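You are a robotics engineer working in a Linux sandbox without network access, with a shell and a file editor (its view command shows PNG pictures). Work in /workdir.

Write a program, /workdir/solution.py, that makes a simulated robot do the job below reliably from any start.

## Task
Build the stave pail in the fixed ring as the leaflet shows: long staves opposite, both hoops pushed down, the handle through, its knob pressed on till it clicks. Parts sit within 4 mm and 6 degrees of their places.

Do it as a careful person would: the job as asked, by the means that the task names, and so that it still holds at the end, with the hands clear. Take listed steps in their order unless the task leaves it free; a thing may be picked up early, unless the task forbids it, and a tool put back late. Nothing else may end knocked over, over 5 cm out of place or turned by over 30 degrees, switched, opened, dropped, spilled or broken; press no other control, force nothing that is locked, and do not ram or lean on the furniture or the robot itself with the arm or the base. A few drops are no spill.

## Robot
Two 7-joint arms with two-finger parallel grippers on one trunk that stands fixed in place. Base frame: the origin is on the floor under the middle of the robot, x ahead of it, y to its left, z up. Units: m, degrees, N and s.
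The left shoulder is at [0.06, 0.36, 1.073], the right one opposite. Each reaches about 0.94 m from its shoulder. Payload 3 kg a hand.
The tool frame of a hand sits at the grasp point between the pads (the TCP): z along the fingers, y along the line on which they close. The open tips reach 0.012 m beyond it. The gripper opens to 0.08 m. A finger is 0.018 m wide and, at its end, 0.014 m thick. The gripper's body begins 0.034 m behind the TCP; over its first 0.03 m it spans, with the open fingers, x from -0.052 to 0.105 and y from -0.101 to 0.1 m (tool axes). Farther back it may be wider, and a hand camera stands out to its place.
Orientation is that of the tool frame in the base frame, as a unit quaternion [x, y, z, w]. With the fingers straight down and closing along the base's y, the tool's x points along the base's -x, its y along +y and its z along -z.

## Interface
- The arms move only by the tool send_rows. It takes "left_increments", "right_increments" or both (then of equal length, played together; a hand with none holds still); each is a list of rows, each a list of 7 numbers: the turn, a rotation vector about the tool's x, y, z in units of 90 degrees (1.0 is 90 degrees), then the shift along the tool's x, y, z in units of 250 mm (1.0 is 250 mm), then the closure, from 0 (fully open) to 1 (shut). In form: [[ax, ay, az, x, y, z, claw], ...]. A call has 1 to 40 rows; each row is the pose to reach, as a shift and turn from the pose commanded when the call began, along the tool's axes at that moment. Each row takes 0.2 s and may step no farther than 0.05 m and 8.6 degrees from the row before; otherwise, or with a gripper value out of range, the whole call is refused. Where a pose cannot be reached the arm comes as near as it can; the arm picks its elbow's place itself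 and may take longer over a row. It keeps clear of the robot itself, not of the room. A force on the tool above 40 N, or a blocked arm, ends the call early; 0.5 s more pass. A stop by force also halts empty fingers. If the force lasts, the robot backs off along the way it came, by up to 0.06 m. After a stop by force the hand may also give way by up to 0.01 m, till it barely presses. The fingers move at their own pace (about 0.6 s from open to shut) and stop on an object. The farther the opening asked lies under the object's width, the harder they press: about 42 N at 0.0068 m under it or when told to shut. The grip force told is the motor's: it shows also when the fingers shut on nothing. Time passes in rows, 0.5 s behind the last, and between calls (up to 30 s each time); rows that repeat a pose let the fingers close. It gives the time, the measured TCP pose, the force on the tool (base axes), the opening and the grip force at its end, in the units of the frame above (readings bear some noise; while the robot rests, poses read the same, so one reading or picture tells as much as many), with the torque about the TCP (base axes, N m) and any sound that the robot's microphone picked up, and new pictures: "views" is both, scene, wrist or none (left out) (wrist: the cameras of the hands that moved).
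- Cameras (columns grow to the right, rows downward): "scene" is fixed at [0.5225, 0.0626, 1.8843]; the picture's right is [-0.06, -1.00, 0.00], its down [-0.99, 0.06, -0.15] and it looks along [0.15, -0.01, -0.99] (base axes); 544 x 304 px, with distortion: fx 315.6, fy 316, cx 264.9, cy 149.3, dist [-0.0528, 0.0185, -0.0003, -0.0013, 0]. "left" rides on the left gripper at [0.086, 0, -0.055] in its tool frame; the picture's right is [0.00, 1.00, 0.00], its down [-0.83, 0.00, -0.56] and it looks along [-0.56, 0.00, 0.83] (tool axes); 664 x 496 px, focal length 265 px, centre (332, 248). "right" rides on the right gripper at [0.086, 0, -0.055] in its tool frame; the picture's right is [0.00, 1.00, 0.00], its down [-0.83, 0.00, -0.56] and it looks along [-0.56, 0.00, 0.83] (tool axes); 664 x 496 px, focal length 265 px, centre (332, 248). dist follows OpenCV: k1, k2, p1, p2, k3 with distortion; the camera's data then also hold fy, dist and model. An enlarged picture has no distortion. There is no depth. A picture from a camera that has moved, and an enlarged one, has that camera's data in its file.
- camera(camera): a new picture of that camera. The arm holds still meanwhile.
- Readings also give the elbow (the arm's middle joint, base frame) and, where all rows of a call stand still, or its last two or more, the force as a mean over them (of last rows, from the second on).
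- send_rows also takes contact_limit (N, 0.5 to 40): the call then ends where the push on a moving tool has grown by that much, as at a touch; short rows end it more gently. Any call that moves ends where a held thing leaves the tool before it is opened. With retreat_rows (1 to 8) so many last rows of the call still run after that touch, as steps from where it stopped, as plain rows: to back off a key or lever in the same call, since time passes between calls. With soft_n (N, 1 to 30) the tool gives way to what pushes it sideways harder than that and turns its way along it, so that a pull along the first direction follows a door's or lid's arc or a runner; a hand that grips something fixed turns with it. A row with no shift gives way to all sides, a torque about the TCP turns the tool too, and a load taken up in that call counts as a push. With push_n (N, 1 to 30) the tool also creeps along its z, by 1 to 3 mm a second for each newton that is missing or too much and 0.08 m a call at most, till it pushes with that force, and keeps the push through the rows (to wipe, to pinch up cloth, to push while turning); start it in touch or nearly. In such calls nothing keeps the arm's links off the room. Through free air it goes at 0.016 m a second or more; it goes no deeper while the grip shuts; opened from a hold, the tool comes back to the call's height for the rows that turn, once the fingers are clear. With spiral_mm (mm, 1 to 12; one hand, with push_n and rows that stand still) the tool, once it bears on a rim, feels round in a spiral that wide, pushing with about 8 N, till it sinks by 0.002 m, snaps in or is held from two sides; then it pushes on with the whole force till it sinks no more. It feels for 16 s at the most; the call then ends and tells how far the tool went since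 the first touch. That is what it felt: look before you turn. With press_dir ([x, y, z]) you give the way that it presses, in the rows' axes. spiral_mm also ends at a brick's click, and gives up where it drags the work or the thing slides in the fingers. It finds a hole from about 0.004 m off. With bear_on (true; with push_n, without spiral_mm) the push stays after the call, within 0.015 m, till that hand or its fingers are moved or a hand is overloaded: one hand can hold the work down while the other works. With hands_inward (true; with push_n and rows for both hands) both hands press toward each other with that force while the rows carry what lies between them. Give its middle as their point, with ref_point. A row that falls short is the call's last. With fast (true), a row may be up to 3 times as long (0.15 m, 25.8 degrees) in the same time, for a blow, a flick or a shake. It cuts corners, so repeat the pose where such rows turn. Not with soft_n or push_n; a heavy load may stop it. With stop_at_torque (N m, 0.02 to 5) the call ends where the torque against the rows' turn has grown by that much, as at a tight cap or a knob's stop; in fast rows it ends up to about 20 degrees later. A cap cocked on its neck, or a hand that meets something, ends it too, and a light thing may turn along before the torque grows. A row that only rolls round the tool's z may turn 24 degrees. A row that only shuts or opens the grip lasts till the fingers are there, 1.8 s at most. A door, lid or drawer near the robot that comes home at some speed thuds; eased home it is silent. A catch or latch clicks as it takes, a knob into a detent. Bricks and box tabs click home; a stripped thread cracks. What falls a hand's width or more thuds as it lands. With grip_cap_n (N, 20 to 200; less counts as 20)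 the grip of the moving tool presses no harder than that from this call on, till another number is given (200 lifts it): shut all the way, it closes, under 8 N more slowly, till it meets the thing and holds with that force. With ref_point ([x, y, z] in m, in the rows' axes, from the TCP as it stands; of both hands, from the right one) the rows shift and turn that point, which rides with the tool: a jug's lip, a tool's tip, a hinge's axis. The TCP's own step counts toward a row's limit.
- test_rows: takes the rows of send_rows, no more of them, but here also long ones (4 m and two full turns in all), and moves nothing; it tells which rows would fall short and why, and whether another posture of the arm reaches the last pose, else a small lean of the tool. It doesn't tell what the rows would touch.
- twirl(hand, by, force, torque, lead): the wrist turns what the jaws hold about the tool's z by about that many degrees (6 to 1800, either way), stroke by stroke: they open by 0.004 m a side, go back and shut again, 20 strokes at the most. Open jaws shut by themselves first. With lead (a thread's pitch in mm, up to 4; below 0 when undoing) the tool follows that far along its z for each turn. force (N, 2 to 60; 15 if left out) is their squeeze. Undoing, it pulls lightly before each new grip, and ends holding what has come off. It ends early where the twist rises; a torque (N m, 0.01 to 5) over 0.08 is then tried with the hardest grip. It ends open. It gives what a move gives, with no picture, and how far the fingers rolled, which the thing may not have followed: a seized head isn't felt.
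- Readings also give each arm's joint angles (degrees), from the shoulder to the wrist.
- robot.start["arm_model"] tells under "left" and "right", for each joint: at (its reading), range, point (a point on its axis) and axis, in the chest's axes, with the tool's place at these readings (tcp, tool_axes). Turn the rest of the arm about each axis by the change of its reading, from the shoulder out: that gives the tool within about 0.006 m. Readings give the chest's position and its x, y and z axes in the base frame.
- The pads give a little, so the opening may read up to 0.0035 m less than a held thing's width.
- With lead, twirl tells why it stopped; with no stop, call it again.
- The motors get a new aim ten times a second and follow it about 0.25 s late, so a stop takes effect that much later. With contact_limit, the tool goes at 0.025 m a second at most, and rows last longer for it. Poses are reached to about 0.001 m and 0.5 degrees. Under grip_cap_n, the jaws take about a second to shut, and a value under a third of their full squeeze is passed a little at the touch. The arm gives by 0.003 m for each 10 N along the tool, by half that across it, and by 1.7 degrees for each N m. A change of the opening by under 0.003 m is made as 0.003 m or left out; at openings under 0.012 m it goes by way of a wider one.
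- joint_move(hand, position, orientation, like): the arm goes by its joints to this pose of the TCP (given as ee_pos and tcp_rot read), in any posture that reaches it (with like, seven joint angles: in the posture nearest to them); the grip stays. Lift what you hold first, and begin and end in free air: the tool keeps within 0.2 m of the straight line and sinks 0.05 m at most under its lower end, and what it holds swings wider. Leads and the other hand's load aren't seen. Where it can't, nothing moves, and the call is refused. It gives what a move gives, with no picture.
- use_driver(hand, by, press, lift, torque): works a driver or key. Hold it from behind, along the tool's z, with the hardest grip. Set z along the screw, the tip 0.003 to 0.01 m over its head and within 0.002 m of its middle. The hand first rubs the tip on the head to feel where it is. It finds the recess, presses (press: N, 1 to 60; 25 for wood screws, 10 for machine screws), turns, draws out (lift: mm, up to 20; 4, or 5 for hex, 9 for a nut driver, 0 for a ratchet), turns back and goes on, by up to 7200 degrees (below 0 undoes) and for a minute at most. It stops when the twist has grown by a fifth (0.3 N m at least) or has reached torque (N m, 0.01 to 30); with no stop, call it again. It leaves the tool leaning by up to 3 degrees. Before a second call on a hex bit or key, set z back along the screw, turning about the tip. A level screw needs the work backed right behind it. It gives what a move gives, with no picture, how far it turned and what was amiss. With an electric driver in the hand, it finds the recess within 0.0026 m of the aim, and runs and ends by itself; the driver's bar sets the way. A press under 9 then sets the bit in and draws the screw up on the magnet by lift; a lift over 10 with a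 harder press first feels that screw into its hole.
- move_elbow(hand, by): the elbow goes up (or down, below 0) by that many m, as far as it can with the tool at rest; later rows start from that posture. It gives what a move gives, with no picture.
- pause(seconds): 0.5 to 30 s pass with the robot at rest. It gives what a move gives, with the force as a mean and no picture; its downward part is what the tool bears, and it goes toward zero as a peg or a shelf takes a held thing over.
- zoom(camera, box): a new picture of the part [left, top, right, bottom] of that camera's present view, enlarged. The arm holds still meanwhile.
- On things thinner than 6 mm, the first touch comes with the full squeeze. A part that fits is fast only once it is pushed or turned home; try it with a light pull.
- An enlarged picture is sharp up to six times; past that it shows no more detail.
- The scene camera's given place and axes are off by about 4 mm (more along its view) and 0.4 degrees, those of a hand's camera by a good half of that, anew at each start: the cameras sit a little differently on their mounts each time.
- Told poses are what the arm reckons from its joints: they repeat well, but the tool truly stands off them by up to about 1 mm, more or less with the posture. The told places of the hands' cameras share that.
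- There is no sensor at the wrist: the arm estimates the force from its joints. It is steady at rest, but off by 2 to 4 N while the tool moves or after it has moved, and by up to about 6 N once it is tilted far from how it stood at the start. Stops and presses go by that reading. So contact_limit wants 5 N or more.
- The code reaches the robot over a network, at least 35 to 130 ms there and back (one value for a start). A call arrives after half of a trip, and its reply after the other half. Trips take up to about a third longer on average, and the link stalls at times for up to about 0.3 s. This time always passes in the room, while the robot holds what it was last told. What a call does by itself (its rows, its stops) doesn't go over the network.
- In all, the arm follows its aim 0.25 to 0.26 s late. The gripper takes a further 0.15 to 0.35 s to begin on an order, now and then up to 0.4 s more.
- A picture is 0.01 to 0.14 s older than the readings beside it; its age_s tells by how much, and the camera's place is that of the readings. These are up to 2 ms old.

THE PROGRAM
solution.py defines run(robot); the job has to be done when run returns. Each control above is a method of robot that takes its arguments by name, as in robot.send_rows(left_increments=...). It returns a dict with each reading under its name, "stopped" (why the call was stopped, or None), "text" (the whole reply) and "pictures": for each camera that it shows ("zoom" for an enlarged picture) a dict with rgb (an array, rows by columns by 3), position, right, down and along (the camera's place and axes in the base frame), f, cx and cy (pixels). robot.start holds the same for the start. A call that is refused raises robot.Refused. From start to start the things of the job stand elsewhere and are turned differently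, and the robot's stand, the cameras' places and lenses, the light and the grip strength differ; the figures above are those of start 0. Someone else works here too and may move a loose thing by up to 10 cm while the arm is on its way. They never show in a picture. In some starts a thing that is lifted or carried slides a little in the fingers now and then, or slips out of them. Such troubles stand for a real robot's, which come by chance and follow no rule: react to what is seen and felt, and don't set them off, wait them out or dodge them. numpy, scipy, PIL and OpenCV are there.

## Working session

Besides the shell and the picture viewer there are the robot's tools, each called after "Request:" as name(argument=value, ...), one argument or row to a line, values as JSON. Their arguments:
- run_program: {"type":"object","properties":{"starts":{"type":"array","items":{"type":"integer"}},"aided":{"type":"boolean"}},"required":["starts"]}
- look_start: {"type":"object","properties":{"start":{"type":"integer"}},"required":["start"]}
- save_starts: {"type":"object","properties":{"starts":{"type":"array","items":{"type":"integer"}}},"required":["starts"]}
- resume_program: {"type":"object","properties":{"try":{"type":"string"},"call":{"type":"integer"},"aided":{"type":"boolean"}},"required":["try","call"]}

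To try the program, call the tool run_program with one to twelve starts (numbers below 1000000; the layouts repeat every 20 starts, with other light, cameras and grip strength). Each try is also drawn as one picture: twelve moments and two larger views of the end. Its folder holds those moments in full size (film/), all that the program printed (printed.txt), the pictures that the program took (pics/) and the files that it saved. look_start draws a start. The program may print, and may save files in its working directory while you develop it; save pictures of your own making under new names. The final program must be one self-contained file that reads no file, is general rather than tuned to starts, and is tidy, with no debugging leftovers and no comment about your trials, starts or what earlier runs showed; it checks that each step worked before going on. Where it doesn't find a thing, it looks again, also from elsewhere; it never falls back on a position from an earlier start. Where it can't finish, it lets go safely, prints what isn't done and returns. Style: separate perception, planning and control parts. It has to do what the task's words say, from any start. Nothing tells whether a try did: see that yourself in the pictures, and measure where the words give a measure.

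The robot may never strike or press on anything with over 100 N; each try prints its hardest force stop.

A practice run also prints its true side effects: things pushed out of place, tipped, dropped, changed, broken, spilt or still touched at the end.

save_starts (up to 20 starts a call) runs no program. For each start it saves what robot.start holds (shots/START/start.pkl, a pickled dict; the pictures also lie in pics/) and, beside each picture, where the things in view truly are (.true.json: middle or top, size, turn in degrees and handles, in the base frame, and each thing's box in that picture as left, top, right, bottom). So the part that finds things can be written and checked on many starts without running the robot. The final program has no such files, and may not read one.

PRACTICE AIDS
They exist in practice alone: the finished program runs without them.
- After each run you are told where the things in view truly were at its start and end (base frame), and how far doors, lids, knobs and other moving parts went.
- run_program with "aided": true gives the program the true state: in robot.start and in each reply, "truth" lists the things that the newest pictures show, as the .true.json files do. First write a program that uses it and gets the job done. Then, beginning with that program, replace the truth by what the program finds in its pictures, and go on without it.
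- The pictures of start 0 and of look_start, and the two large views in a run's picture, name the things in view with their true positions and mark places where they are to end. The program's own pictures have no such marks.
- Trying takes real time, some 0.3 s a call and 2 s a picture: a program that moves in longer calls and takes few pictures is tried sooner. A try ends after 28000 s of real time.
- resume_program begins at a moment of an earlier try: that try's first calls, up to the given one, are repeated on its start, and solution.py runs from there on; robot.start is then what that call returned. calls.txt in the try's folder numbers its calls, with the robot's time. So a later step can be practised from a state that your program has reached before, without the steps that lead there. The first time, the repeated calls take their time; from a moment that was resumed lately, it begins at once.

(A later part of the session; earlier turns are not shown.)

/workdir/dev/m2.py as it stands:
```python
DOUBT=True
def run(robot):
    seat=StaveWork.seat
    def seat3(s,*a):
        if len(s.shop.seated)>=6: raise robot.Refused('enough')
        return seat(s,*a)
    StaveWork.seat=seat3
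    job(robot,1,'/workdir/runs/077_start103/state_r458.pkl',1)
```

```bash
cd /workdir; cat dev/src/70_workshop.py dev/src/71_stock.py
```

```text
# ======================================================================================
# The job: what is known of the table, and moves over it
# ======================================================================================

ATTEMPTS = 6
PARKING = np.array([0.5, 0.45, 1.05])


class Workshop:
    """The two arms, and what has been seen of the table."""

    def __init__(self, robot):
        self.robot = robot
        self.left, self.right = self.arms = Arm(robot, "left"), Arm(robot, "right")
        self.floor = min(PARKING[2], *(arm.tool[2, 3] for arm in self.arms)) - 0.04
        self.tint = self.pail = self.rack = self.rest = None
        self.base, self.loose, self.fitted = [], [], []
        self.slots, self.racked, self.strays, self.seated = [], [], [], []
        self.keep_out = np.zeros((0, 3))

    @property
    def table_height(self):
        return self.pail[2, 3] + RING_FOOT

    def bodies(self, *left_out):
        return all_but([*self.base, self.rack, self.rest, *self.loose, *self.racked, *self.strays, *self.seated,
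                        *self.fitted], None, *left_out)

    def place_of(self, stave):
        """The place in the ring that the stave stands nearest to."""
        bearing = azimuth(inward(self.pail, outward(stave.pose, FOOT)))
        return self.pail @ pose(axes=turn(Z, bearing - wrapped(bearing - 90, period=STAVE_SPAN)))

    def other(self, arm):
        return self.left if arm is self.right else self.right

    def obstacles(self, arm):
        """Points on all that the hand has to keep off."""
        other = self.other(arm)
        return np.concatenate([self.keep_out, outward(other.tool, other.cloud()), cloud_of(self.bodies())])

    @contextlib.contextmanager
    def keeping_out_of(self, points):
        """Counts the points among the obstacles for a while."""
        self.keep_out = points
        try:
            yield
        finally:
            self.keep_out = np.zeros((0, 3))

    def router(self, arm):
        clouds = [self.obstacles(arm)]
        if self.pail is not None:
            behind = grid(np.arange(0, 0.3, 0.008), span(0.9, 0.008), [0])
            clouds.append(self.pail[:3, 3] + 0.2 * X + behind + 2 * behind[:, :1] * Z)
        return Router(arm.kinematics, Relief(self.floor, np.concatenate(clouds)), arm.cloud())

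    def travel(self, arm, goal, opening=None):
        """Takes the hand through free air to the goal."""
        if opening is not None and opening < arm.opening:
            arm.grip(opening)
        arm.opening = arm.opening if opening is None else opening
        self.get_clear(arm)
        arm.follow(self.router(arm).route(arm.tool, arm.twist, goal))
        arm.settle(goal)

    def get_clear(self, arm):
        """Draws a hand that stands among things up and back till it is in free air."""
        router = self.router(arm)
        if router.relief.clears(shifted(arm.tool, 0.003 * Z), router.cloud):
            return
        options = []
        for way in [Z] if arm.load else [-arm.tool[:3, 2], unit(Z - arm.tool[:3, 2]), Z]:
            tools = np.array([shifted(arm.tool, distance * way) for distance in np.arange(0.01, 0.2, 0.01)])
            free = router.relief.clears(tools, router.cloud) & (arm.kinematics.spare(tools) > 0)
            if free.any():
                tools = tools[:free.argmax() + 1]
                gap = arm.kinematics.gaps(tools, arm.opening, self.obstacles(arm)).min()
                options.append(Option(0.01 * len(tools) + 30 * shortfall(gap, 0.004), tools[-1]))
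        if options:
            arm.move(cheapest(options).pose)

    def hover_over(self, arm, goal, opening, way=None, least=0.035):
        """The nearest pose in free air from which the goal is reached in a straight line."""
        way = -goal[:3, 2] if way is None else way
        router = self.router(arm)
        for distance in np.arange(least, 0.2, 0.005):
            hover = shifted(goal, distance * way)
            if router.relief.clears(shifted(hover, -0.002 * Z), hand_cloud(opening)):
                return hover
        raise NoWay("there is no room for the hand")

    def park(self, arm):
        goal = pose(PARKING * [1, np.sign(arm.kinematics.shoulder[1]), 1], DOWN)
        if apart(arm.tool, goal)[0] > 0.01:
            self.travel(arm, goal)
            arm.relax()

    def view(self, arm, target, direction, distance, twist=None, around=None, level=None):
        """Looks at the target from as near to the wished viewpoint as the arm gets."""
        self.get_clear(arm)
        if not arm.load:
            arm.opening = FULL_OPENING
        twist = arm.twist if twist is None else twist
        self.travel(arm, self.router(arm).viewpoint(arm.mount, target, direction, distance, twist, level))
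        return arm.look(around)

    def views_of(self, arm, target, distance, leans, around=None):
        """Views from above, one after another for as long as they are wanted.

        Each leans so far toward the arm's shoulder and so far to the side. Those that the arm
        has no way to are left out.
        """
        home = unit((arm.kinematics.shoulder - target) * [1, 1, 0])
        for toward, aside in leans:
            with contextlib.suppress(NoWay):
                yield self.view(arm, target, Z + toward * home + aside * np.cross(Z, home), distance, 0, around)

    def wide_views(self, arm, target):
        return self.views_of(arm, target, 0.42, ((0.1, 0), (0.7, 0), (0.4, 0.4), (0.4, -0.4)))

    # ---------------------------------------------------------------- getting to know the table

    def survey(self):
        self.find_pail()
        self.floor = self.table_height + RACK_HEIGHT + 0.01
        with self.keeping_out_of(outward(self.rack.pose, grid(span(0.135, 0.01), span(0.135, 0.01), [0.21]))):
            for arm in self.arms:
                self.calibrate(arm)
            self.find_staves()
        self.floor = self.table_height + RACK_HEIGHT
        self.find_small_parts()

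    def find_pail(self):
        self.park(self.right)
        middle = np.r_[WORK_AREA.mean(axis=0), TABLE_HEIGHTS.mean()]
        for view in self.wide_views(self.left, middle):
            self.tint = measure_table_tint(view)
            pail = find_pail(view, self.tint)
            if pail is not None:
                self.set_pail(pail)
                rack = find_rack(view, self.tint, pail)
                if rack:
                    self.rack = rack
                    return
        raise Trouble("the ring and the rack were not found")

    def set_pail(self, pail):
        self.pail = pail
        self.base = [Body(RING, pail), Body(BOTTOM, pail)]

    def calibrate(self, arm):
        """Measures the errors of the arm and its camera, by looking at the bottom from all round."""
        self.park(self.other(arm))
        target = outward(self.pail, BOTTOM_THICKNESS * Z)
        home = unit((arm.kinematics.shoulder - target) * [1, 1, 0])
        way = np.sign(arm.kinematics.twist_range.mean())
        side = way * np.cross(Z, home)
        views = [self.view(arm, target, Z + lean, distance, way * twist, self.base[0].cloud)
                 for lean, distance, twist in (
                     (home, 0.4, 0), (0.3 * home - 0.4 * side, 0.25, -85), (0.1 * home, 0.19, 0),
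                     (0.8 * home, 0.2, 0), (0.3 * home + 0.4 * side, 0.25, 85), (0.2 * home, 0.33, 170))]
        pail, correction = calibrate(views, self.pail)
        if arm is self.left:
            self.set_pail(upright_pail(pail))
        arm.calibrate(self.pail[:3, 3] - pail[:3, 3], correction)

    def find_staves(self):
        arm, views = self.right, []
        target = self.rack.middle + 0.11 * Z
        frame_points = np.concatenate([self.keep_out, self.rack.cloud])
        for lean, twist in ((0 * X, 150), (0.3 * Y, 60), (0 * X, -20), (-0.5 * X, 0), (-0.4 * Y, 70)):
            views.append(self.view(arm, target, Z + lean, 0.28, twist, frame_points))
            rack = find_rack(views[-1], self.tint, self.pail) if len(views) >= 3 else None
            if rack:
                try:
                    self.rack, self.racked = rack, find_racked_staves(views, rack)
                    self.slots = [Body(stave.shape, stave.pose) for stave in self.racked]
                    return
                except Trouble as trouble:
                    print(f"{trouble}; looking again")
        raise Trouble("the staves were not found")

    def find_small_parts(self):
        """Notes the handle with its rest and the knob, which lie where a fallen stave may have to be picked up."""
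        self.park(self.right)
        for shape in (HANDLE, KNOB):
            with contextlib.suppress(Trouble):
                body, _ = self.locate(self.left, shape)
                self.loose.append(body)
                if shape is HANDLE:
                    axis = body.pose[:3, 2]
                    self.rest = Body(REST, pose(body.pose[:3, 3], frame(axis, np.cross(axis, Z))))

    def locate(self, arm, shape):
        """Finds a loose part on the table, and makes sure of it from nearby. Returns the last view too."""
        self.loose = [body for body in self.loose if body.shape is not shape]
        variants = resting_poses(shape, self.table_height)
        target = self.pail[:3, 3] + 0.2 * unit(arm.kinematics.shoulder * Y) - 0.1 * X
        for wide in self.wide_views(arm, target):
            for rough in footprints(wide, self.tint, variants, 3, self.bodies()):
                around = padded(rough.cloud, 0.03 + 0.15 * shape.radius)
                views = list(self.views_of(arm, rough.middle, 0.16 + shape.radius, ((0.7, 0), (0.1, 0)), around))
                body = views and refind_resting(views, variants, rough.middle, 0.01, self.bodies())
                if body:
                    return body, views[-1]
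        raise Trouble("it is nowhere to be seen")

    # ---------------------------------------------------------------- holding things

    def fetch(self, arm, shape, grips_on, goals, opening, widths):
        """Picks a loose part off the table, again and again if it has been moved or slips away."""
        for _ in range(ATTEMPTS):
            body, view = self.locate(arm, shape)
            grip = plan_transfer(arm.kinematics, body, grips_on(body), goals, opening,
                                 self.obstacles(arm), clutter(view, self.tint))
            try:
                self.travel(arm, self.hover_over(arm, body.pose @ grip, opening, Z, 0.05), opening)
                body = refind_resting([arm.look(body.cloud)], [body], body.middle, 0.006, self.bodies())
                if not body:
                    raise Trouble("it is no longer where it lay")
                self.close_in(arm, body.pose @ grip, Z)
                self.take(arm, body, widths)
                self.check_load(arm)
                return
            except Trouble as trouble:
                print(f"Picking up a part: {trouble}")
                self.put_back(arm, opening)
        raise Trouble("it could not be picked up")

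    def choose_goal(self, arm, goals, opening):
        """The row of poses, among the goals for the load, that the arm manages best."""
        goal = plan_goal(arm.kinematics, arm.tool, inverse(arm.load.pose), goals, opening, self.obstacles(arm))
        if goal.pose is None:
            raise Trouble("as it is held, its place is out of reach")
        return goal.pose

    @staticmethod
    def close_in(arm, goal, way):
        """Brings the open fingers round a thing, coming from that way."""
        arm.feel(chained(arm.tool, [shifted(goal, 0.025 * way), goal], 0.005), 9)
        if apart(arm.tool, goal)[0] > 0.003:
            raise Trouble("the fingers met something")

    def take(self, arm, body, widths):
        """Shuts the fingers on the body and lifts it."""
        arm.grip(0.0)
        if not widths[0] < arm.width < widths[1]:
            raise Trouble("the fingers did not close on it")
        arm.load, arm.source = Body(body.shape, inverse(arm.tool) @ body.pose), arm.tool
        arm.move(shifted(arm.tool, 0.06 * Z), 0.012)
        if arm.width < widths[0]:
            arm.load = None
            raise Slipped("it slipped out of the fingers")

    def check_load(self, arm, watchers=()):
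        """Sees how the load lies in the hand by now, if it shows; also through other hands' cameras."""
        views = [hand.look(padded(arm.held().cloud, 0.005)) for hand in (arm, *watchers)]
        arm.load = refind_held(views, arm.tool, arm.load, self.bodies()) or arm.load

    def put_back(self, arm, opening):
        """Sets a load down where it was taken, or else on what lies below it, and opens the fingers."""
        if arm.load and arm.source is None:
            arm.feel(line(arm.tool, shifted(arm.tool, (self.table_height - arm.held().cloud[:, 2].min()) * Z), 0.005))
        elif arm.load:
            self.travel(arm, shifted(arm.source, 0.06 * Z))
            arm.feel(line(arm.tool, shifted(arm.source, 0.001 * Z), 0.005))
        arm.grip(opening)
        arm.load = None

    def leave(self):
        """Sets down what the hands still hold, and takes them clear of the work."""
        for arm in self.arms[::-1]:
            try:
                if arm.load:
                    self.put_back(arm, min(arm.width + 0.018, FULL_OPENING))
                self.park(arm)
            except (Trouble, self.robot.Refused) as trouble:
                print(f"The {arm.name} hand could not be taken clear: {trouble}")


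# ======================================================================================
# The job: the rack, and staves that have fallen
# ======================================================================================

def lower_stave(shop, arm, plan_way):
    """Brings the held stave down a way of poses, and feels its tongue into the groove.

    The way is planned anew after every look, as the stave may have slid in the fingers.
    If that fails, the hand goes back up as it came.
    """
    def legs(out=0.0):
        shop.check_load(arm)
        way = plan_way()
        low = max(k for k, stave in enumerate(way) if stave[2, 3] > way[-1][2, 3] + 0.028)
        tools = [arm.holding(shifted(stave, out * way[-1][:3, 0])) for stave in way]
        return tools[:low + 1], tools[low:]

    shop.travel(arm, arm.holding(plan_way()[0]))
    upper, _ = legs()
    if apart(arm.tool, upper[0])[0] > 0.008:
        shop.travel(arm, upper[0])
    arm.follow(chained(arm.tool, upper, 0.015))
    try:
        for out in (0, 0.0015, -0.0015, 0.003, -0.003):
            _, last = legs(out)
            arm.settle(last[0])
            arm.feel(chained(arm.tool, last[1:], 0.004))
            if arm.tool[2, 3] < last[-1][2, 3] + 0.0025:
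                return
            print(f"The stave stands {1000 * (arm.tool[2, 3] - last[-1][2, 3]):.0f} mm high; trying again")
            arm.move(last[0], 0.008)
        raise Trouble("its tongue does not find the groove")
    except Trouble:
< truncated lines 315-355 >
...               if slot.shape is shape and all(gap_between(slot, stave) > 0.006 for stave in staves)]

    def racking(self, shape, slots=None, *left_out):
        slots = self.free_slots(shape, *left_out) if slots is None else slots
        return Racking(shape, slots, self.shop.bodies(*left_out), self.shop.table_height)

    # ---------------------------------------------------------------- out of the rack and into it

    def pick(self, arm, stave, grip):
        shop, opening = self.shop, opening_for(grip)
        way = Z if on_edges(grip) else -(stave.pose @ grip)[:3, 2]
        shop.park(shop.other(arm))
        shop.travel(arm, shop.hover_over(arm, stave.pose @ grip, opening, way), opening)
        if abs(self.look_at(arm, stave)) > 3:
            raise Trouble("a stave no longer stands as it stood")
        shop.close_in(arm, stave.pose @ grip, way)
        with self.left_out(stave):
            shop.take(arm, stave, widths_for(grip))

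    def look_at(self, arm, stave):
        """Sees how a stave stands in the rack. Returns by how many degrees its lean has changed."""
        seen = refind_racked([arm.look(stave.cloud)], stave.shape, stave.pose, self.shop.bodies(stave), 0.012)
        if not seen:
            raise Trouble("a stave is not where it stood")
        lean = stance(seen, stave.pose)[0]
        stave.pose = in_row(seen, stave.pose)
        return lean

    @contextlib.contextmanager
    def left_out(self, stave):
        """Strikes a stave off the table's lists while it is taken; if that fails, it is taken to be still there."""
        shop = self.shop
        lists = shop.racked, shop.strays
        shop.racked, shop.strays = (all_but(staves, stave) for staves in lists)
        try:
            yield
        except Trouble:
            shop.racked, shop.strays = lists
            raise

    def put_in_rack(self, arm, slots=None):
        """Stands the held stave in the best of the slots; in any free one, if none are given."""
        shape = arm.load.shape
        racking = self.racking(shape, slots)

        def plan_way():
            way = racking.way_down(arm.kinematics, inverse(arm.load.pose)).pose
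            if way is None:
                raise Trouble("as it is held, no slot can be reached")
            racking.slots = shifted(way[-1], -0.002 * Z - 0.0005 * way[-1][:3, 0])[None]
            return way

        lower_stave(self.shop, arm, plan_way)
        ease_open(arm)
        arm.grip(opening_for(inverse(arm.load.pose)))
        arm.load = None
        self.shop.racked.append(Body(shape, racking.slots[0]))
        self.shop.get_clear(arm)

    def set_down(self, arm):
        """Empties a hand after a mishap."""
        if arm.load:
            with contextlib.suppress(Trouble):
                self.put_in_rack(arm)
        self.shop.put_back(arm, EDGE_OPENING if arm.opening > FACE_OPENING or arm.width > FACE_OPENING
                           else FACE_OPENING)

    # ---------------------------------------------------------------- after a mishap

    def overviews(self):
        """Wide views of the rack and the ring, a little different each time, and enlarged views of the ring."""
        def views_over(target, leans):
            return shop.views_of(shop.right, target + 0.03 * Z, 0.33,
                                 leans + self.random.uniform(-0.12, 0.12, np.shape(leans)))

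        shop, close = self.shop, []
        for arm in shop.arms:
            shop.park(arm)
        (x, y, _), (far_x, far_y, _) = self.region()
        with shop.keeping_out_of(grid(np.arange(x, far_x, 0.01), np.arange(y, far_y, 0.01),
                                      [shop.table_height + 0.21])):
            wide = list(views_over(shop.rack.middle, ((0.3, -0.5), (0.1, 0), (0.6, 0), (0.3, 0.5))))
            for view in views_over(shop.pail[:3, 3], ((0.3, -0.5), (0.1, 0), (0.4, 0.5))):
                wide.append(view)
                close.append(shop.right.look(cloud_of(shop.base + self.places)))
        if not close:
            raise Trouble("there is no way to look at the ring")
        return wide, close

    def region(self):
        """The lowest and the highest corner of the space in which the middle of a fallen stave may lie."""
        cloud = cloud_of([self.shop.rack, *self.shop.base])
        return np.array([cloud.min(axis=0) + (-0.08, -0.2, 0.003), cloud.max(axis=0) + (0.07, 0.15, 0.09)])

    def review(self):
        """Empties the hands and looks the staves over; twice, if one is missing."""
        for arm in self.shop.arms:
            self.set_down(arm)
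        self.take_stock()
        if self.missing(LONG_STAVE) or self.missing(SHORT_STAVE):
            self.take_stock()

    def take_stock(self):
        """Finds out afresh which staves stand in the ring, which in the rack, and where the others lie."""
        shop = self.shop
        wide, close = self.overviews()
        self.count_standing(wide, close)
        shop.loose = [seen for body in shop.loose
                      if (seen := refind_resting(wide, [body], body.middle, 0.01, shop.bodies(body)))]
        phantoms = []
        for _ in range(3):
            known = list(shop.strays)
            for shape in (LONG_STAVE, SHORT_STAVE):
                while self.missing(shape) and (stray := self.find_stray(shape, wide, close, phantoms)):
                    shop.strays.append(stray)
            false = [stray for stray in all_but(shop.strays, *known) if not self.make_sure_of(stray)]
            if not false:
                break
            shop.strays, phantoms = all_but(shop.strays, *false), phantoms + false
        shop.base[1].pose = refind_bottom(close, shop.pail, shop.seated + shop.strays)

    def count_standing(self, wide, close):
        """Lists the staves in the ring and in the rack. In the ring, only its top tells a stave from a gap."""
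        def others(home):
            return [shop.rack, *shop.base] + [stave for stave in shop.racked + shop.seated + shop.strays
                                              if np.linalg.norm(stave.middle - home.middle) > 0.04]

        shop, seen = self.shop, []
        for home in self.places:
            stave = refind_seated(close, home, home.pose, others(home))
            if stave and (share := support(close, stave, others(home), SHORT_HEIGHT - 0.002)) > 0.45:
                seen.append((share, True, Body(home.shape, in_groove(stave, home.pose))))
        moved = [stave for stave in shop.racked
                 if all(np.linalg.norm(stave.middle - slot.middle) > 0.02 for slot in shop.slots)]
        for home in shop.slots + moved:
            stave = refind_racked(wide, home.shape, home.pose, others(home), 0.04)
            if stave and (share := support(wide, stave, others(home))) > FAIR_SUPPORT:
                seen.append((share, False, Body(home.shape, in_row(stave, home.pose))))
        shop.racked, shop.seated, shop.strays = [], [], []
        for _, in_ring, stave in sorted(seen, key=lambda item: -item[0]):
            if (stave.pose is not None and self.missing(stave.shape)
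                    and not any(overlap(stave, other) for other in shop.racked + shop.seated)):
                (shop.seated if in_ring else shop.racked).append(stave)

    def find_stray(self, shape, wide, close, phantoms):
        """One more fallen stave of that shape, away from the phantoms; or None."""
        shop = self.shop
        staves, fixtures = shop.racked + shop.seated + shop.strays + shop.loose, [shop.rack, *shop.base]
        anywhere = stray_candidates(wide, shape, shop.tint, staves + phantoms, self.region(), 10)
        in_ring = candidates_in_ring(close, shape, shop.pail, staves + fixtures, 4)
        seen = [(share, stave) for views, candidates in ((wide, anywhere), (close, in_ring))
                for share, stave in sightings(views, candidates, staves, fixtures, shop.table_height)
                if not any(overlap(stave, phantom) for phantom in phantoms)]
        return max(seen, key=lambda item: item[0], default=(0, None))[1]

    def make_sure_of(self, stave):
        """Looks at a fallen stave from nearby, to see just how it lies. Tells whether it is there at all."""
        shop = self.shop
        looker = min(shop.arms, key=lambda arm: np.linalg.norm(stave.middle - arm.kinematics.shoulder))
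        shop.park(shop.other(looker))
        views = list(shop.views_of(looker, stave.middle, 0.22, ((0.2, -0.5), (0.2, 0.5), (0.7, 0)),
                                   padded(stave.cloud, 0.015)))
        if not views:
            return True
        share, seen = refit_stray(views, stave, shop.bodies(stave))
        stave.pose = seen.pose
        return share > 0.48

    def missing(self, shape):
        shop = self.shop
        return (sum(place.shape is shape for place in self.places)
                - sum(stave.shape is shape for stave in shop.racked + shop.seated + shop.strays))

    def plan_pickup(self, stave, shift=0 * Z):
        """The arm and the way to pick a stave up, if it lay so much farther; or None."""
        shop = self.shop
        plan = self.racking(stave.shape, None, stave).best_pickup(
            [arm.kinematics for arm in shop.arms], Body(stave.shape, shifted(stave.pose, shift)),
            self.meeting_spot(), self.tried)
        return plan and (next(arm for arm in shop.arms if arm.kinematics is plan[0]), plan[1])

    def meeting_spot(self):
        """The place on the table over which the hands meet: between the rack and the ring."""
        shop = self.shop
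        return np.r_[((shop.rack.middle + shop.pail[:3, 3]) / 2 - 0.09 * X + 0.05 * Y)[:2], shop.table_height]

    def go_to(self, stave):
        """Takes a hand to a fallen stave. Returns that hand and its way to pick the stave up, or None."""
        shop = self.shop
        for _ in range(ATTEMPTS):
            plan = self.plan_pickup(stave)
            if not plan:
                break
            arm, pick = plan
            self.tried.append(pick.tool)
            with contextlib.suppress(NoWay):
                shop.park(shop.other(arm))
                shop.travel(arm, shop.hover_over(arm, pick.tool, pick.opening, pick.way), pick.opening)
                return plan
        return None

    def retrieve(self, stave):
        """Brings a fallen stave into the rack, if there is a way to; tells whether there was."""
        shop, plan = self.shop, self.go_to(stave)
        if not plan:
            return self.draw_nearer(stave, on_chance=False)
        print("A stave has fallen; picking it up")
        arm, pick = plan
        if support([arm.look(padded(stave.cloud, 0.005))], stave, shop.bodies(stave)) < 0.2:
            raise Trouble("the fallen stave no longer lies as it lay")
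        shop.close_in(arm, pick.tool, pick.way)
        with self.left_out(stave):
            shop.take(arm, Body(stave.shape, pick.tool @ inverse(pick.grip)), widths_for(pick.grip))
        shop.get_clear(arm)
        shop.check_load(arm, self.watch(arm))
        if self.racking(stave.shape).way_down(arm.kinematics, inverse(arm.load.pose)).pose is None:
            arm = self.exchange(arm)
        shop.park(shop.other(arm))
        self.put_in_rack(arm)
        self.review()
        return True

    def plan_drag(self, stave, on_chance):
        """The arm and the drag that bring a stave to where it can be picked up, or on chance just nearer; or None."""
        def cost(option):
            _, drag = option
            return drag.cost + 0.03 * sum(apart(shifted(drag.tool, drag.shift), end)[0] < 0.02 for end in self.dragged)

        shop, weighed = self.shop, []
        fixtures = [shop.rack, *shop.base]
        drags = [(arm, drag) for arm in shop.arms for drag in plan_drags(
            arm.kinematics, stave, fixtures, shop.bodies(stave, *fixtures), shop.table_height)]
        for arm, drag in sorted(drags, key=cost):
            if len(weighed) < 5 and all(np.linalg.norm(drag.shift - shift) > 0.012 for shift in weighed):
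                weighed.append(drag.shift)
                if on_chance or self.plan_pickup(stave, drag.shift):
                    return arm, drag
        return None

    def draw_nearer(self, stave, on_chance=True):
        """Drags a fallen stave along with the fingertips, if there is a way to; tells whether there was."""
        shop, plan = self.shop, self.plan_drag(stave, on_chance)
        if not plan:
            return False
        print("A stave lies out of the hands' reach; drawing it nearer")
        arm, drag = plan
        self.dragged.append(shifted(drag.tool, drag.shift))
        start = shifted(drag.tool, 0.008 * Z)
        shop.park(shop.other(arm))
        shop.travel(arm, shop.hover_over(arm, start, 0.0, Z), 0.0)
        shop.close_in(arm, start, Z)
        arm.feel(line(arm.tool, shifted(drag.tool, -0.004 * Z), 0.0015))
        arm.wipe(line(arm.tool, shifted(arm.tool, drag.shift), 0.002), 8)
        arm.move(shifted(arm.tool, 0.03 * Z), 0.003)
        self.review()
        return True

    def watch(self, arm):
        """Has the other hand look at the load, if it can. Returns the hands that do."""
        shop, watcher, middle = self.shop, self.shop.other(arm), arm.held().middle
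        limb = np.linspace([backed(arm.tool, 0.15)[:3, 3], backed(arm.tool, 0.25)[:3, 3]],
                           [backed(arm.tool, 0.25)[:3, 3], arm.kinematics.shoulder], 30).reshape(-1, 1, 3)
        home = unit((watcher.kinematics.shoulder - middle) * [1, 1, 0])
        with (shop.keeping_out_of((limb + grid(span(0.1, 0.02), span(0.1, 0.02), [0.5])).reshape(-1, 3)),
              contextlib.suppress(NoWay)):
            shop.view(watcher, middle, home + 0.6 * Z, 0.28, 0)
            return [watcher]
        return []

    def exchange(self, giver):
        """Passes the load to the other hand, and returns that hand."""
        shop, shape, taker = self.shop, giver.load.shape, self.shop.other(giver)
        plan = self.racking(shape).exchange(giver.kinematics, taker.kinematics, inverse(giver.load.pose),
                                            self.meeting_spot())
        if not plan:
            raise Trouble("as it is held, the other hand cannot take it")
        grip, meeting = plan
        opening = opening_for(grip)
        shop.park(taker)
        shop.travel(giver, giver.holding(meeting))
        shop.travel(taker, shop.hover_over(taker, meeting @ grip, opening), opening)
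        shop.check_load(giver, [taker])
        goal = giver.held().pose @ grip
        shop.close_in(taker, goal, -goal[:3, 2])
        taker.grip(0.0)
        if not widths_for(grip)[0] < taker.width < widths_for(grip)[1]:
            taker.grip(opening)
            shop.park(taker)
            raise Trouble("the other hand did not get hold of it")
        taker.load, taker.source = Body(shape, inverse(grip)), None
        given, giver.load = inverse(giver.load.pose), None
        giver.grip(opening_for(given))
        giver.move(backed(giver.tool, 0.08))
        return taker
```

```bash
cd /workdir; cat dev/src/60_control.py; sed -n 28,80p dev/src/71_stock.py
```

```text
# ======================================================================================
# Control: one arm with its gripper and camera
# ======================================================================================

class Arm:
    """Drives one arm. `load` is the body that it holds, posed in the tool frame, and `source` is
    the tool's pose when it took that body.

    `bias` and `correction` make up for the errors in the told poses of the arm and its camera.
    """

    def __init__(self, robot, name):
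        self.robot, self.name = robot, name
        start = robot.start
        chest = pose(start["chest position"], np.array(start["chest axes"]).T)
        self.kinematics = Kinematics(start["arm_model"][name], chest)
        picture = start["pictures"][name]
        self.mount = inverse(self.kinematics.first_tool) @ camera_pose(picture)
        self.focal, self.centre = picture["f"], np.array([picture["cx"], picture["cy"]])
        self.picture_size = np.array(picture["rgb"].shape[1::-1])
        self.bias, self.correction = np.zeros(3), np.eye(4)
        self.load = self.source = None
        self.opening = FULL_OPENING
        self.read(start)

    def read(self, reply):
        name = self.name
        self.tool = pose(reply[f"{name}_ee_pos"] + self.bias,
                         Rotation.from_quat(reply[f"{name}_tcp_rot"]).as_matrix())
        self.width = reply[f"{name}_gripper_width"]
        self.joints = np.array(reply[f"{name}_joint angles"])

    @property
    def twist(self):
        return self.kinematics.twist_at(self.joints[6])

    @property
    def camera(self):
        return self.tool @ self.mount @ self.correction

    def cloud(self):
        """Points on the hand and on its load, in the tool frame."""
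        hand = hand_cloud(max(self.opening, self.width))
        return np.concatenate([hand, self.load.cloud]) if self.load else hand

    def held(self):
        return Body(self.load.shape, self.tool @ self.load.pose)

    def holding(self, load_pose):
        """The tool pose that brings the load to a pose."""
        return load_pose @ inverse(self.load.pose)

    def rows(self, poses):
        steps = [inverse(self.tool) @ goal for goal in poses]
        return [[*(Rotation.from_matrix(step[:3, :3]).as_rotvec() / (math.pi / 2)).tolist(),
                 *(step[:3, 3] / 0.25).tolist(), float(1 - self.opening / FULL_OPENING)]
                for step in steps]

    def _send(self, poses, **options):
        reply = self.robot.send_rows(**{f"{self.name}_increments": self.rows(poses)}, **options)
        self.read(reply)
        if "left the tool" in (reply["stopped"] or ""):
            self.load = None
            raise Slipped("it slipped out of the fingers")
        if "out of reach" in reply["text"] and apart(self.tool, poses[-1])[0] > 0.003:
            raise NoWay(f"the {self.name} arm fell short")
        return reply

    def _calls(self, poses):
        """Cuts a way into calls, each of which begins where the tool then stands."""
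        while poses:
            distance, swing = apart(self.tool, poses[0])
            if distance > 0.048 or swing > 8.4:
                poses = line(self.tool, poses[0], 0.04) + poses[1:]
            count = next((k for k, goal in enumerate(poses) if k == 40 or apart(self.tool, goal)[1] > 150),
                         len(poses))
            yield poses[:count]
            poses = poses[count:]

    def follow(self, poses, opening=None):
        """Goes through the poses, where nothing should be met."""
        if opening is not None:
            self.opening = opening
        for part in self._calls(list(poses)):
            stop = self._send(part)["stopped"]
            if stop:
                raise Trouble(f"the {self.name} arm was stopped: {stop}")

    def feel(self, poses, limit=7.0):
        """Goes through the poses till something is touched, and tells whether it was."""
        return any(self._send(part, contact_limit=limit)["stopped"] for part in self._calls(list(poses)))

    def wipe(self, poses, force):
        """Goes through the poses while pressing downward with that force."""
        self._send(poses, push_n=force, press_dir=(-Z @ self.tool[:3, :3]).tolist())

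    def move(self, goal, step=0.015, opening=None):
        self.follow(line(self.tool, goal, step), opening)

    def settle(self, goal):
        """Takes out what is left of the error after a longer move."""
        for _ in range(3):
            distance, swing = apart(self.tool, goal)
            if distance < 0.0003 and swing < 0.2:
                return
            self.follow(line(self.tool, goal, 0.015) + [goal])

    def grip(self, opening):
        """Works the fingers with the tool at rest."""
        self.follow([self.tool] * 3, opening)

    def look(self, around=None):
        """A view from the hand's camera; enlarged, if there are points that it should frame."""
        if around is None:
            picture = self.robot.camera(camera=self.name)["pictures"][self.name]
        else:
            points = inward(self.camera, around)
            pixels = self.centre + self.focal * points[:, :2] / np.maximum(points[:, 2:], 0.02)
            low, high = pixels.min(axis=0), pixels.max(axis=0)
            share = np.clip(np.max((high - low + 16) / self.picture_size), 1 / 6, 1)
            size = share * self.picture_size
            corner = np.clip((low + high - size) / 2, 0, self.picture_size - size)
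            box = np.rint(np.r_[corner, corner + size]).astype(int).tolist()
            picture = self.robot.zoom(camera=self.name, box=box)["pictures"]["zoom"]
        camera = shifted(camera_pose(picture), self.bias) @ self.correction
        return View(picture, camera, Body(finger_shape(self.width), self.tool))

    def calibrate(self, bias, correction):
        self.tool = shifted(self.tool, bias - self.bias)
        self.kinematics.shoulder = self.kinematics.shoulder + bias - self.bias
        self.bias, self.correction = bias, correction

    def relax(self):
        """Brings an elbow that has wandered back up, if that can be done; the tool has to be in free air."""
        if abs(self.joints[2]) > 15:
            upright = self.joints * [0.5, 1, 0, 1, 0, 1, 1]
            with contextlib.suppress(self.robot.Refused):
                self.read(self.robot.joint_move(
                    hand=self.name, position=(self.tool[:3, 3] - self.bias).tolist(), like=upright.tolist(),
                    orientation=Rotation.from_matrix(self.tool[:3, :3]).as_quat().tolist()))


def shift_together(robot, shifts):
    """Shifts both hands at once, each by its own small vector, and returns the robot's reply."""
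    reply = robot.send_rows(**{f"{arm.name}_increments": arm.rows([shifted(arm.tool, shift)] * 2)
                               for arm, shift in shifts.items()})
    for arm in shifts:
        arm.read(reply)
    return reply


            if arm.tool[2, 3] < last[-1][2, 3] + 0.0025:
                return
            print(f"The stave stands {1000 * (arm.tool[2, 3] - last[-1][2, 3]):.0f} mm high; trying again")
            arm.move(last[0], 0.008)
        raise Trouble("its tongue does not find the groove")
    except Trouble:
        arm.follow(chained(arm.tool, upper[::-1], 0.015))
        raise


def ease_open(arm):
    """Opens the fingers in steps, so that a stave that barely stands gets no kick."""
    for opening in (arm.width - 0.003, arm.width + 0.0005, arm.width + 0.009):
        arm.grip(opening)


class Stock:
    """Keeps track of the staves, takes them out of the rack and brings fallen ones back into it.

    A long stave may also be put in a short one's slot, or a little along the row from its own.
    """

    def __init__(self, shop, places):
        self.shop, self.places = shop, places
        self.slots = shop.slots + [
            Body(LONG_STAVE, shifted(slot.pose, 0.025 * (slot.shape is LONG_STAVE) * self.toward_ring(slot)))
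            for slot in shop.slots]
        self.random, self.tried, self.dragged = np.random.default_rng(0), [], []

    def toward_ring(self, stave):
        """The way along the stave's row that leads to the ring."""
        return stave.pose[:3, 1] * np.sign(inward(stave.pose, self.shop.pail[:3, 3])[1])

    def foremost(self, shape):
        """The racked staves of that shape which have a free run along their row toward the ring."""
        def blocks(other, stave):
            way = other.middle - stave.middle
            return abs(way @ stave.pose[:3, 0]) < 0.035 and way @ self.toward_ring(stave) > 0

        racked = self.shop.racked
        return [stave for stave in racked
                if stave.shape is shape and not any(blocks(other, stave) for other in all_but(racked, stave))]

    def free_slots(self, shape, *left_out):
        staves = all_but(self.shop.racked + self.shop.strays, *left_out)
        return [slot.pose for slot in self.slots
                if slot.shape is shape and all(gap_between(slot, stave) > 0.006 for stave in staves)]

    def racking(self, shape, slots=None, *left_out):
        slots = self.free_slots(shape, *left_out) if slots is None else slots
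        return Racking(shape, slots, self.shop.bodies(*left_out), self.shop.table_height)

    # ---------------------------------------------------------------- out of the rack and into it
```

```bash
cd /workdir; cat dev/src/72_stavework.py dev/src/80_run.py; grep -n "def refind_seated" -A32 dev/src/31_finding.py; grep -n "def support" -A25 dev/src/3*.py
```

```text
# ======================================================================================
# The job: the staves
# ======================================================================================

class StaveWork:
    """Brings the staves from the rack into the ring."""

    # The leaflet's order: the long ones, the far four, the near four.
    LONG_PLACES = (90, -90)
    SHORT_PLACES = (-54, -18, 18, 54, 234, 126, 198, 162)
    PATIENCE, HANDOVER_COST, WORST_COST = 11, 8.0, 300.0

    def __init__(self, shop):
        self.shop = shop
        self.stock = None

    def run(self):
        """Goes on after a mishap, unless too many rounds go by with no stave added. Smooth ones count less."""
        shop = self.shop
        places = [(LONG_STAVE, degrees) for degrees in self.LONG_PLACES]
        places += [(SHORT_STAVE, degrees) for degrees in self.SHORT_PLACES]
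        self.stock = Stock(shop, [Body(shape, shop.pail @ pose(axes=turn(Z, degrees))) for shape, degrees in places])
        rounds, most, in_doubt = 0, 0, False
        while in_doubt or len(shop.seated) < STAVE_COUNT:
            try:
                if in_doubt:
                    self.stock.review()
                    self.inspect(shop.right, 0.0035)
                if len(shop.seated) < STAVE_COUNT:
                    self.advance(retrieve_first=rounds < 4)
                in_doubt = False
            except Trouble as trouble:
                print(f"Standing the staves: {trouble}; looking them over")
                in_doubt = True
            rounds, most = (0, len(shop.seated)) if len(shop.seated) > most else (rounds + 0.3 + 0.7 * in_doubt, most)
            if rounds > self.PATIENCE:
                raise Trouble("no further stave gets into the ring")

    def advance(self, retrieve_first):
        """Does the first thing that can be done: to bring back a fallen stave, or to serve an empty place.

        The second long stave would stand in the way of the first, so it waits for that one if it can.
        If it stands already, the first waits for its neighbours, which keep it from tipping.
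        """
        shop, (first, second, *_) = self.shop, self.stock.places
        empty = [place for place in self.stock.places if not any(overlap(stave, place) for stave in shop.seated)]
        if first in empty:
            waiting = second if second in empty else first
            empty.sort(key=lambda place: place is waiting)
        servings = [functools.partial(self.serve, place) for place in empty
                    if all(gap_between(place, stray) > 0.003 for stray in shop.strays)]
        retrievals = [functools.partial(self.stock.retrieve, stray) for stray in shop.strays]
        chances = [functools.partial(self.stock.draw_nearer, stray) for stray in shop.strays]
        tasks = retrievals + servings if retrieve_first else servings + retrievals
        if not any(task() for task in tasks + chances):
            raise Trouble("a stave is lost or lies where no hand can take it")

    def plan(self, arm, stave, source, place, around):
        shop = self.shop
        if stave.shape is LONG_STAVE:
            plan = plan_long_seating(arm.kinematics, source, place, cloud_of(shop.bodies(stave)))
        else:
            plan = plan_short_seating(arm.kinematics, source, place, around)
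        way_out = [shifted(source, rise * Z) @ plan.grip for rise in (0, 0.03)]
        if arm.kinematics.gaps(way_out, opening_for(plan.grip), cloud_of(shop.strays)).min(initial=1.0) < 0.004:
            plan.cost = math.inf
        return plan

    def serve(self, place):
        """Seats a stave at the place, if there is a way to; tells whether there was.

        The left arm reaches little of the rack, so the right one may first have to move a stave nearer.
        """
        shop, stock = self.shop, self.stock
        staves, around = stock.foremost(place.shape), Surroundings(shop.seated + shop.strays, place.pose)
        if not staves:
            return False
        plan, arm, stave = min(((self.plan(arm, stave, stave.pose, place.pose, around), arm, stave)
                                for arm in shop.arms for stave in staves), key=lambda option: option[0].cost)
        if plan.cost > self.HANDOVER_COST:
            nearest = min(staves, key=lambda stave: np.linalg.norm(stave.middle[:2]))
            cost, grip, slot = self.plan_hand_over(nearest, place.pose, around)
            if cost < min(plan.cost, self.WORST_COST):
                stock.pick(shop.right, nearest, grip)
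                stock.put_in_rack(shop.right, [slot])
                stock.look_at(shop.right, shop.racked[-1])
                return True
        if plan.cost < self.WORST_COST:
            self.seat(arm, stave, place.pose, plan, around)
        return plan.cost < self.WORST_COST

    def plan_hand_over(self, stave, place, around):
        """The cost, the right hand's grip and the slot for that. A long stave will tip against the rail there."""
        shop, options = self.shop, [(math.inf, None, None)]
        slots = sorted(self.stock.free_slots(stave.shape, stave),
                       key=lambda slot: np.linalg.norm(slot[:3, 3] - shop.left.kinematics.shoulder))
        for slot in slots if stave.shape is LONG_STAVE else slots[:1]:
            if stave.shape is LONG_STAVE:
                move = plan_long_seating(shop.right.kinematics, stave.pose, slot, cloud_of(shop.bodies(stave)))
                onward = self.plan(shop.left, stave, leaning(slot, RAIL_LEAN), place, around)
            else:
                move, onward = Seating(0.0, face_grip(1, depth=0.016)), self.plan(shop.left, stave, slot, place, around)
            options.append((self.HANDOVER_COST + move.cost + onward.cost, move.grip, slot))
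        return min(options, key=lambda option: option[0])

    def seat(self, arm, stave, place, plan, around):
        shop = self.shop
        self.clear_groove(place)
        self.stock.pick(arm, stave, plan.grip)
        lower_stave(shop, arm, lambda: plan_descent(shop.router(arm), arm.load, place, plan, around))
        self.let_go(arm, place, around)
        shop.seated.append(Body(stave.shape, place))
        self.inspect(arm, 0.0035)

    def clear_groove(self, place):
        """Drags the loose bottom back with the fingertips if it has shifted over the place."""
        shop = self.shop
        for _ in range(3):
            shift = shop.base[1].pose[:3, 3] - shop.pail[:3, 3]
            if dot(shift, place[:3, 0]) < 0.0013:
                return
            obstacles = cloud_of(shop.bodies(shop.base[1]))
            plans = {arm: plan_bottom_touch(arm.kinematics, place, obstacles) for arm in shop.arms}
            arm = min(plans, key=lambda arm: plans[arm].cost)
            if plans[arm].pose is None:
                return
            print("The bottom has shifted; dragging it back")
            start = shifted(plans[arm].pose, 0.005 * Z)
            shop.park(shop.other(arm))
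            shop.travel(arm, shop.hover_over(arm, start, 0.0), 0.0)
            shop.close_in(arm, start, -start[:3, 2])
            arm.feel(line(arm.tool, shifted(start, -0.008 * Z), 0.0015))
            pressed = shifted(arm.tool, -0.0015 * Z)
            dragged = shifted(pressed, -shift - 0.001 * unit(shift))
            arm.follow(chained(arm.tool, [pressed, dragged], 0.0005))
            arm.move(shifted(dragged, 0.006 * Z), 0.002)
            self.inspect(arm, 0.0035)

    # ---------------------------------------------------------------- letting go

    def let_go(self, arm, place, seated):
        stave = arm.held()
        if stave.shape is LONG_STAVE:
            self.let_go_guarded(arm, place)
        elif stance(stave, place)[0] > -1.5:
            arm.grip(LET_GO_OPENING)
        else:
            upright, = plan_nudge(arm.kinematics, stave, place, arm.tool[:3, :3], seated, [1]).pose
            arm.grip(LET_GO_OPENING)
            arm.follow(line(arm.tool, upright, 0.003, 2) + [upright], NUDGE_OPENING)
        arm.load = None
        arm.move(backed(arm.tool, 0.025), 0.008)

    def let_go_guarded(self, arm, place):
        """A long stave barely stands by itself; the other hand's fingertips keep it from tipping inward."""
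        shop, guard = self.shop, self.shop.other(arm)
        obstacles = [outward(arm.tool, hand_cloud(LOOSE_EDGE_OPENING)), cloud_of(shop.bodies())]
        plan = plan_guard(guard.kinematics, arm.held(), place, np.concatenate(obstacles))
        with contextlib.nullcontext() if plan.pose is None else self.propped(guard, place, *plan.pose, [arm]):
            ease_open(arm)
        arm.grip(EDGE_OPENING)

    @contextlib.contextmanager
    def propped(self, guard, place, aloof, touch, watchers=()):
        """Holds the fingertips just inside a long stave; then tips it outward and lets it come to rest slowly.

        If it follows the fingertips back, it is raised again.
        """
        out = unit(touch[:3, 3] - aloof[:3, 3])
        hover = self.shop.hover_over(guard, aloof, 0.0)
        self.shop.travel(guard, hover, 0.0)
        guard.move(aloof, 0.01)
        guard.settle(aloof)
        guard.move(shifted(touch, -0.002 * out), 0.003)
        yield
        stave = Body(LONG_STAVE, place)
        others = [body for body in self.shop.bodies() if not overlap(stave, body)]
        for push in GUARD_PUSHES:
            guard.move(shifted(touch, push * out), 0.001)
            guard.move(shifted(touch, -0.006 * out), 0.0004)
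            seen = refind_seated([hand.look(stave.cloud) for hand in (guard, *watchers)], stave, place, others)
            if seen and stance(seen, place)[0] > -1.0:
                break
        guard.follow(chained(guard.tool, [aloof, hover], 0.008))

    # ---------------------------------------------------------------- standing straight

    def inspect(self, arm, limit):
        """Sets upright the seated staves whose lean takes their middle farther than the limit from its place."""
        shop = self.shop
        for _ in range(ATTEMPTS):
            self.measure(arm, limit)
            errors = {stave: abs(math.radians(stance(stave, shop.place_of(stave))[0])) * stave.shape.middle[2]
                      for stave in shop.seated}
            if max(errors.values(), default=0) < limit:
                return
            stave = max(errors, key=errors.get)
            print("A stave leans; setting it upright")
            tipped = stave.shape is LONG_STAVE and stance(stave, shop.place_of(stave))[0] < 0
            arm = self.prop(stave) if tipped and not shop.fitted else self.straighten(stave)
        raise Trouble("a stave does not stay upright")

    def measure(self, arm, limit):
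        """Sees how the seated staves stand; from several sides, if one seems farther off than the limit."""
        shop, views, seen = self.shop, [], [None]
        shop.park(shop.other(arm))
        places = [shop.place_of(stave) for stave in shop.seated]
        around = cloud_of(shop.base + shop.seated)
        for view in shop.views_of(arm, outward(shop.pail, 0.09 * Z), 0.27, ((0.3, 0), (0.5, 0.5), (0.5, -0.5)), around):
            views.append(view)
            seen = [refind_seated(views, stave, place, shop.bodies(stave)) for stave, place in zip(shop.seated, places)]
            if all(body and np.linalg.norm(inward(place, body.middle) - body.shape.middle) < limit
                   for body, place in zip(seen, places)):
                break
        poses = [body and in_groove(body, place) for body, place in zip(seen, places)]
        if any(matrix is None for matrix in poses):
            raise Trouble("a stave does not stand in the groove")
        for stave, matrix in zip(shop.seated, poses):
            stave.pose = matrix
        shop.base[1].pose = refind_bottom(views, shop.pail, shop.seated + shop.fitted)

    def prop(self, stave):
        """Raises a long stave that has tipped inward. Returns the arm that did it."""
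        shop, place = self.shop, self.shop.place_of(stave)
        obstacles = cloud_of(shop.bodies(stave))
        plans = {arm: plan_guard(arm.kinematics, stave, place, obstacles) for arm in shop.arms}
        arm = min(plans, key=lambda arm: plans[arm].cost)
        if plans[arm].pose is None:
            return self.straighten(stave)
        shop.park(shop.other(arm))
        with self.propped(arm, place, *plans[arm].pose):
            stave.pose = place
        return arm

    def straighten(self, stave):
        """Sets a stave upright with the fingers astride its top. Returns the arm that did it."""
        shop, place = self.shop, self.shop.place_of(stave)
        seated = Surroundings(all_but(shop.seated + shop.fitted, stave), place)
        grips = [place @ face_grip(side, slant) for side in (-1, 1) for slant in (-25, -10, 10, 25)]
        plans = {arm: cheapest(plan_nudge(arm.kinematics, stave, place, grip[:3, :3], seated, np.linspace(0, 1, 4))
                               for grip in grips) for arm in shop.arms}
        arm = min(plans, key=lambda arm: plans[arm].cost)
        astride, *_, upright = plans[arm].pose
        shop.park(shop.other(arm))
        shop.travel(arm, shop.hover_over(arm, astride, NUDGE_OPENING), NUDGE_OPENING)
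        shop.close_in(arm, astride, -astride[:3, 2])
        arm.follow(line(arm.tool, upright, 0.003) + [upright])
        arm.move(backed(arm.tool, 0.025), 0.008)
        return arm


# ======================================================================================
# The job from start to end
# ======================================================================================

def steps_of(shop):
    """The steps in the leaflet's order, each with its name."""
    staves, handle = StaveWork(shop), HandleWork(shop)
    return [("finding the parts", shop.survey),
            ("standing the staves in the ring", staves.run),
            ("fitting the broad hoop", HoopWork(shop, BROAD_HOOP).run),
            ("fitting the narrow hoop", HoopWork(shop, NARROW_HOOP).run),
            ("setting the staves straight", lambda: staves.inspect(shop.right, 0.0025)),
            ("putting the handle through", handle.put_through),
            ("pressing the knob on", handle.fit_knob),
            ("checking the staves", lambda: staves.inspect(shop.left, 0.0025)),
            ("checking the handle", handle.check)]


def run(robot):
    shop = Workshop(robot)
    steps = steps_of(shop)
    try:
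        while steps:
            steps[0][1]()
            steps.pop(0)
    except Exception as trouble:  # Whatever went wrong, the hands have to let go and come clear.
        print(f"Stopping: {trouble}. Not done: {', '.join(name for name, _ in steps)}.")
    else:
        print("The pail is built.")
    shop.leave()
193:def refind_seated(views, stave, place, others):
194-    """A stave at its place in the ring, even if it leans or stands high; or None."""
195-    variants = [Body(stave.shape, leaning(place, lean, sway)) for lean in range(-34, 21) for sway in (-2, 0, 2)]
196-    shifts = grid([0], span(0.004, 0.002), [0, 0.004, 0.008, 0.012, 0.016]) @ place[:3, :3].T
197-    slack = [0.001, 0.002, 0.001, 0.7, 2, 1.5]
198-    best = fit(views, stave, slack, others, FOOT)
199-    share = support(views, best, others)
200-    for aside in (-0.002, 0.002):
201-        if share < GOOD_SUPPORT:
202-            other = fit(views, Body(stave.shape, stave.pose @ pose(aside * Y)), slack, others, FOOT, 0.0015)
203-            if (other_share := support(views, other, others)) > share + 0.05:
204-                best, share = other, other_share
205-    if share < GOOD_SUPPORT:
206-        other, other_share = best_fit(views, variants, shifts, 0.002, slack, others, FOOT, 4)
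207-        if other_share > share + 0.12:
208-            best, share = other, other_share
209-    return best if share > LEAST_SUPPORT else None
210-
211-
212-def refind_bottom(views, pail, others):
213-    """The pose of the bottom, which lies loose in the ring. Each view may be off by a shift of its own."""
214-    def bottom_at(change):
215-        return twisted(pail, np.r_[change[:2], 0, 0, 0, change[2]])
216-
217-    def pairs_at(change):
218-        return [(view, Body(shape, shifted(matrix, own))) for view, own in zip(views, change[3:].reshape(-1, 3))
219-                for shape, matrix in ((RING, pail), (BOTTOM, bottom_at(change)))]
220-
221-    return bottom_at(align(pairs_at, [0.002, 0.002, 0.02] + [0.001] * 3 * len(views), others, 0.003))
222-
223-
224-def refind_held(views, tool, load, others):
225-    """The held body's pose in the tool frame, after it may have slid between the pads; None if it hardly shows."""
dev/src/30_views.py:225:def support(views, body, others=(), above=-math.inf):
dev/src/30_views.py-226-    """The share of the body's showing edges that the views bear out; of those above a height in its own frame."""
dev/src/30_views.py-227-    matches = [view.match(body, others, 0.0007) for view in views]
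dev/src/30_views.py-228-    votes = [m.votes * (m.points[:, 2] > above) for m in matches]
dev/src/30_views.py-229-    return sum(m.weights @ own for m, own in zip(matches, votes)) / max(sum(map(np.sum, votes)), 20)
dev/src/30_views.py-230-
dev/src/30_views.py-231-
```

```bash
cd /workdir; ls runs/081_start115 | head -50; sed -n 520,560p runs/081_start115/calls.txt | cut -c1-220; cat dev/r.sh; cat dev/b.sh
```

```text
calls.txt
dbg.txt
film
film.png
log.pkl
pics
printed.txt
short_541.pkl
short_543.pkl
short_558.pkl
solution.py
state_0.pkl
state_p286.pkl
state_p319.pkl
state_p388.pkl
state_p457.pkl
state_p528.pkl
state_r281.pkl
state_r388.pkl
state_r457.pkl
state_r528.pkl
state_s0.pkl
state_s1.pkl
520 937.9 s send_rows
521 938.9 s send_rows
522 939.8 s send_rows
523 939.9 s zoom
524 942.4 s send_rows
525 943.4 s send_rows
526 944.4 s send_rows
527 945.4 s send_rows
528 945.4 s zoom
529 959.2 s send_rows
530 960.2 s send_rows
531 961.2 s send_rows
532 962.2 s send_rows
533 965.6 s send_rows
534 966.5 s send_rows
535 967.5 s send_rows
536 968.5 s send_rows
537 968.6 s zoom
538 971.0 s send_rows
539 972.6 s send_rows
540 974.4 s send_rows
541 981.9 s send_rows
542 982.0 s zoom
543 989.2 s send_rows
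544 990.1 s send_rows
545 991.0 s send_rows
546 992.0 s send_rows
547 993.0 s send_rows
548 996.0 s send_rows
549 997.8 s send_rows
550 999.3 s send_rows
551 1000.5 s send_rows
552 1001.7 s send_rows
553 1002.9 s send_rows
554 1006.3 s send_rows
555 1007.3 s send_rows
556 1008.2 s send_rows
557 1009.2 s send_rows
558 1010.0 s send_rows
#!/bin/bash
# r.sh run state first [last]
cd /workdir; p=/workdir/runs/$1/state_$2.pkl
echo "def run(robot): job(robot,$3,'$p',${4:-9})" > dev/m2.py; dev/b.sh dev/m2.py
python3 -c "import pickle;print('call',pickle.load(open('$p','rb'))['call'])"
#!/bin/bash
cd /workdir; cat dev/src/[0-8]*.py dev/dbg.py "$@" > solution.py; python3 -c "import solution" && python3 -m pyflakes solution.py 2>/dev/null | head
```

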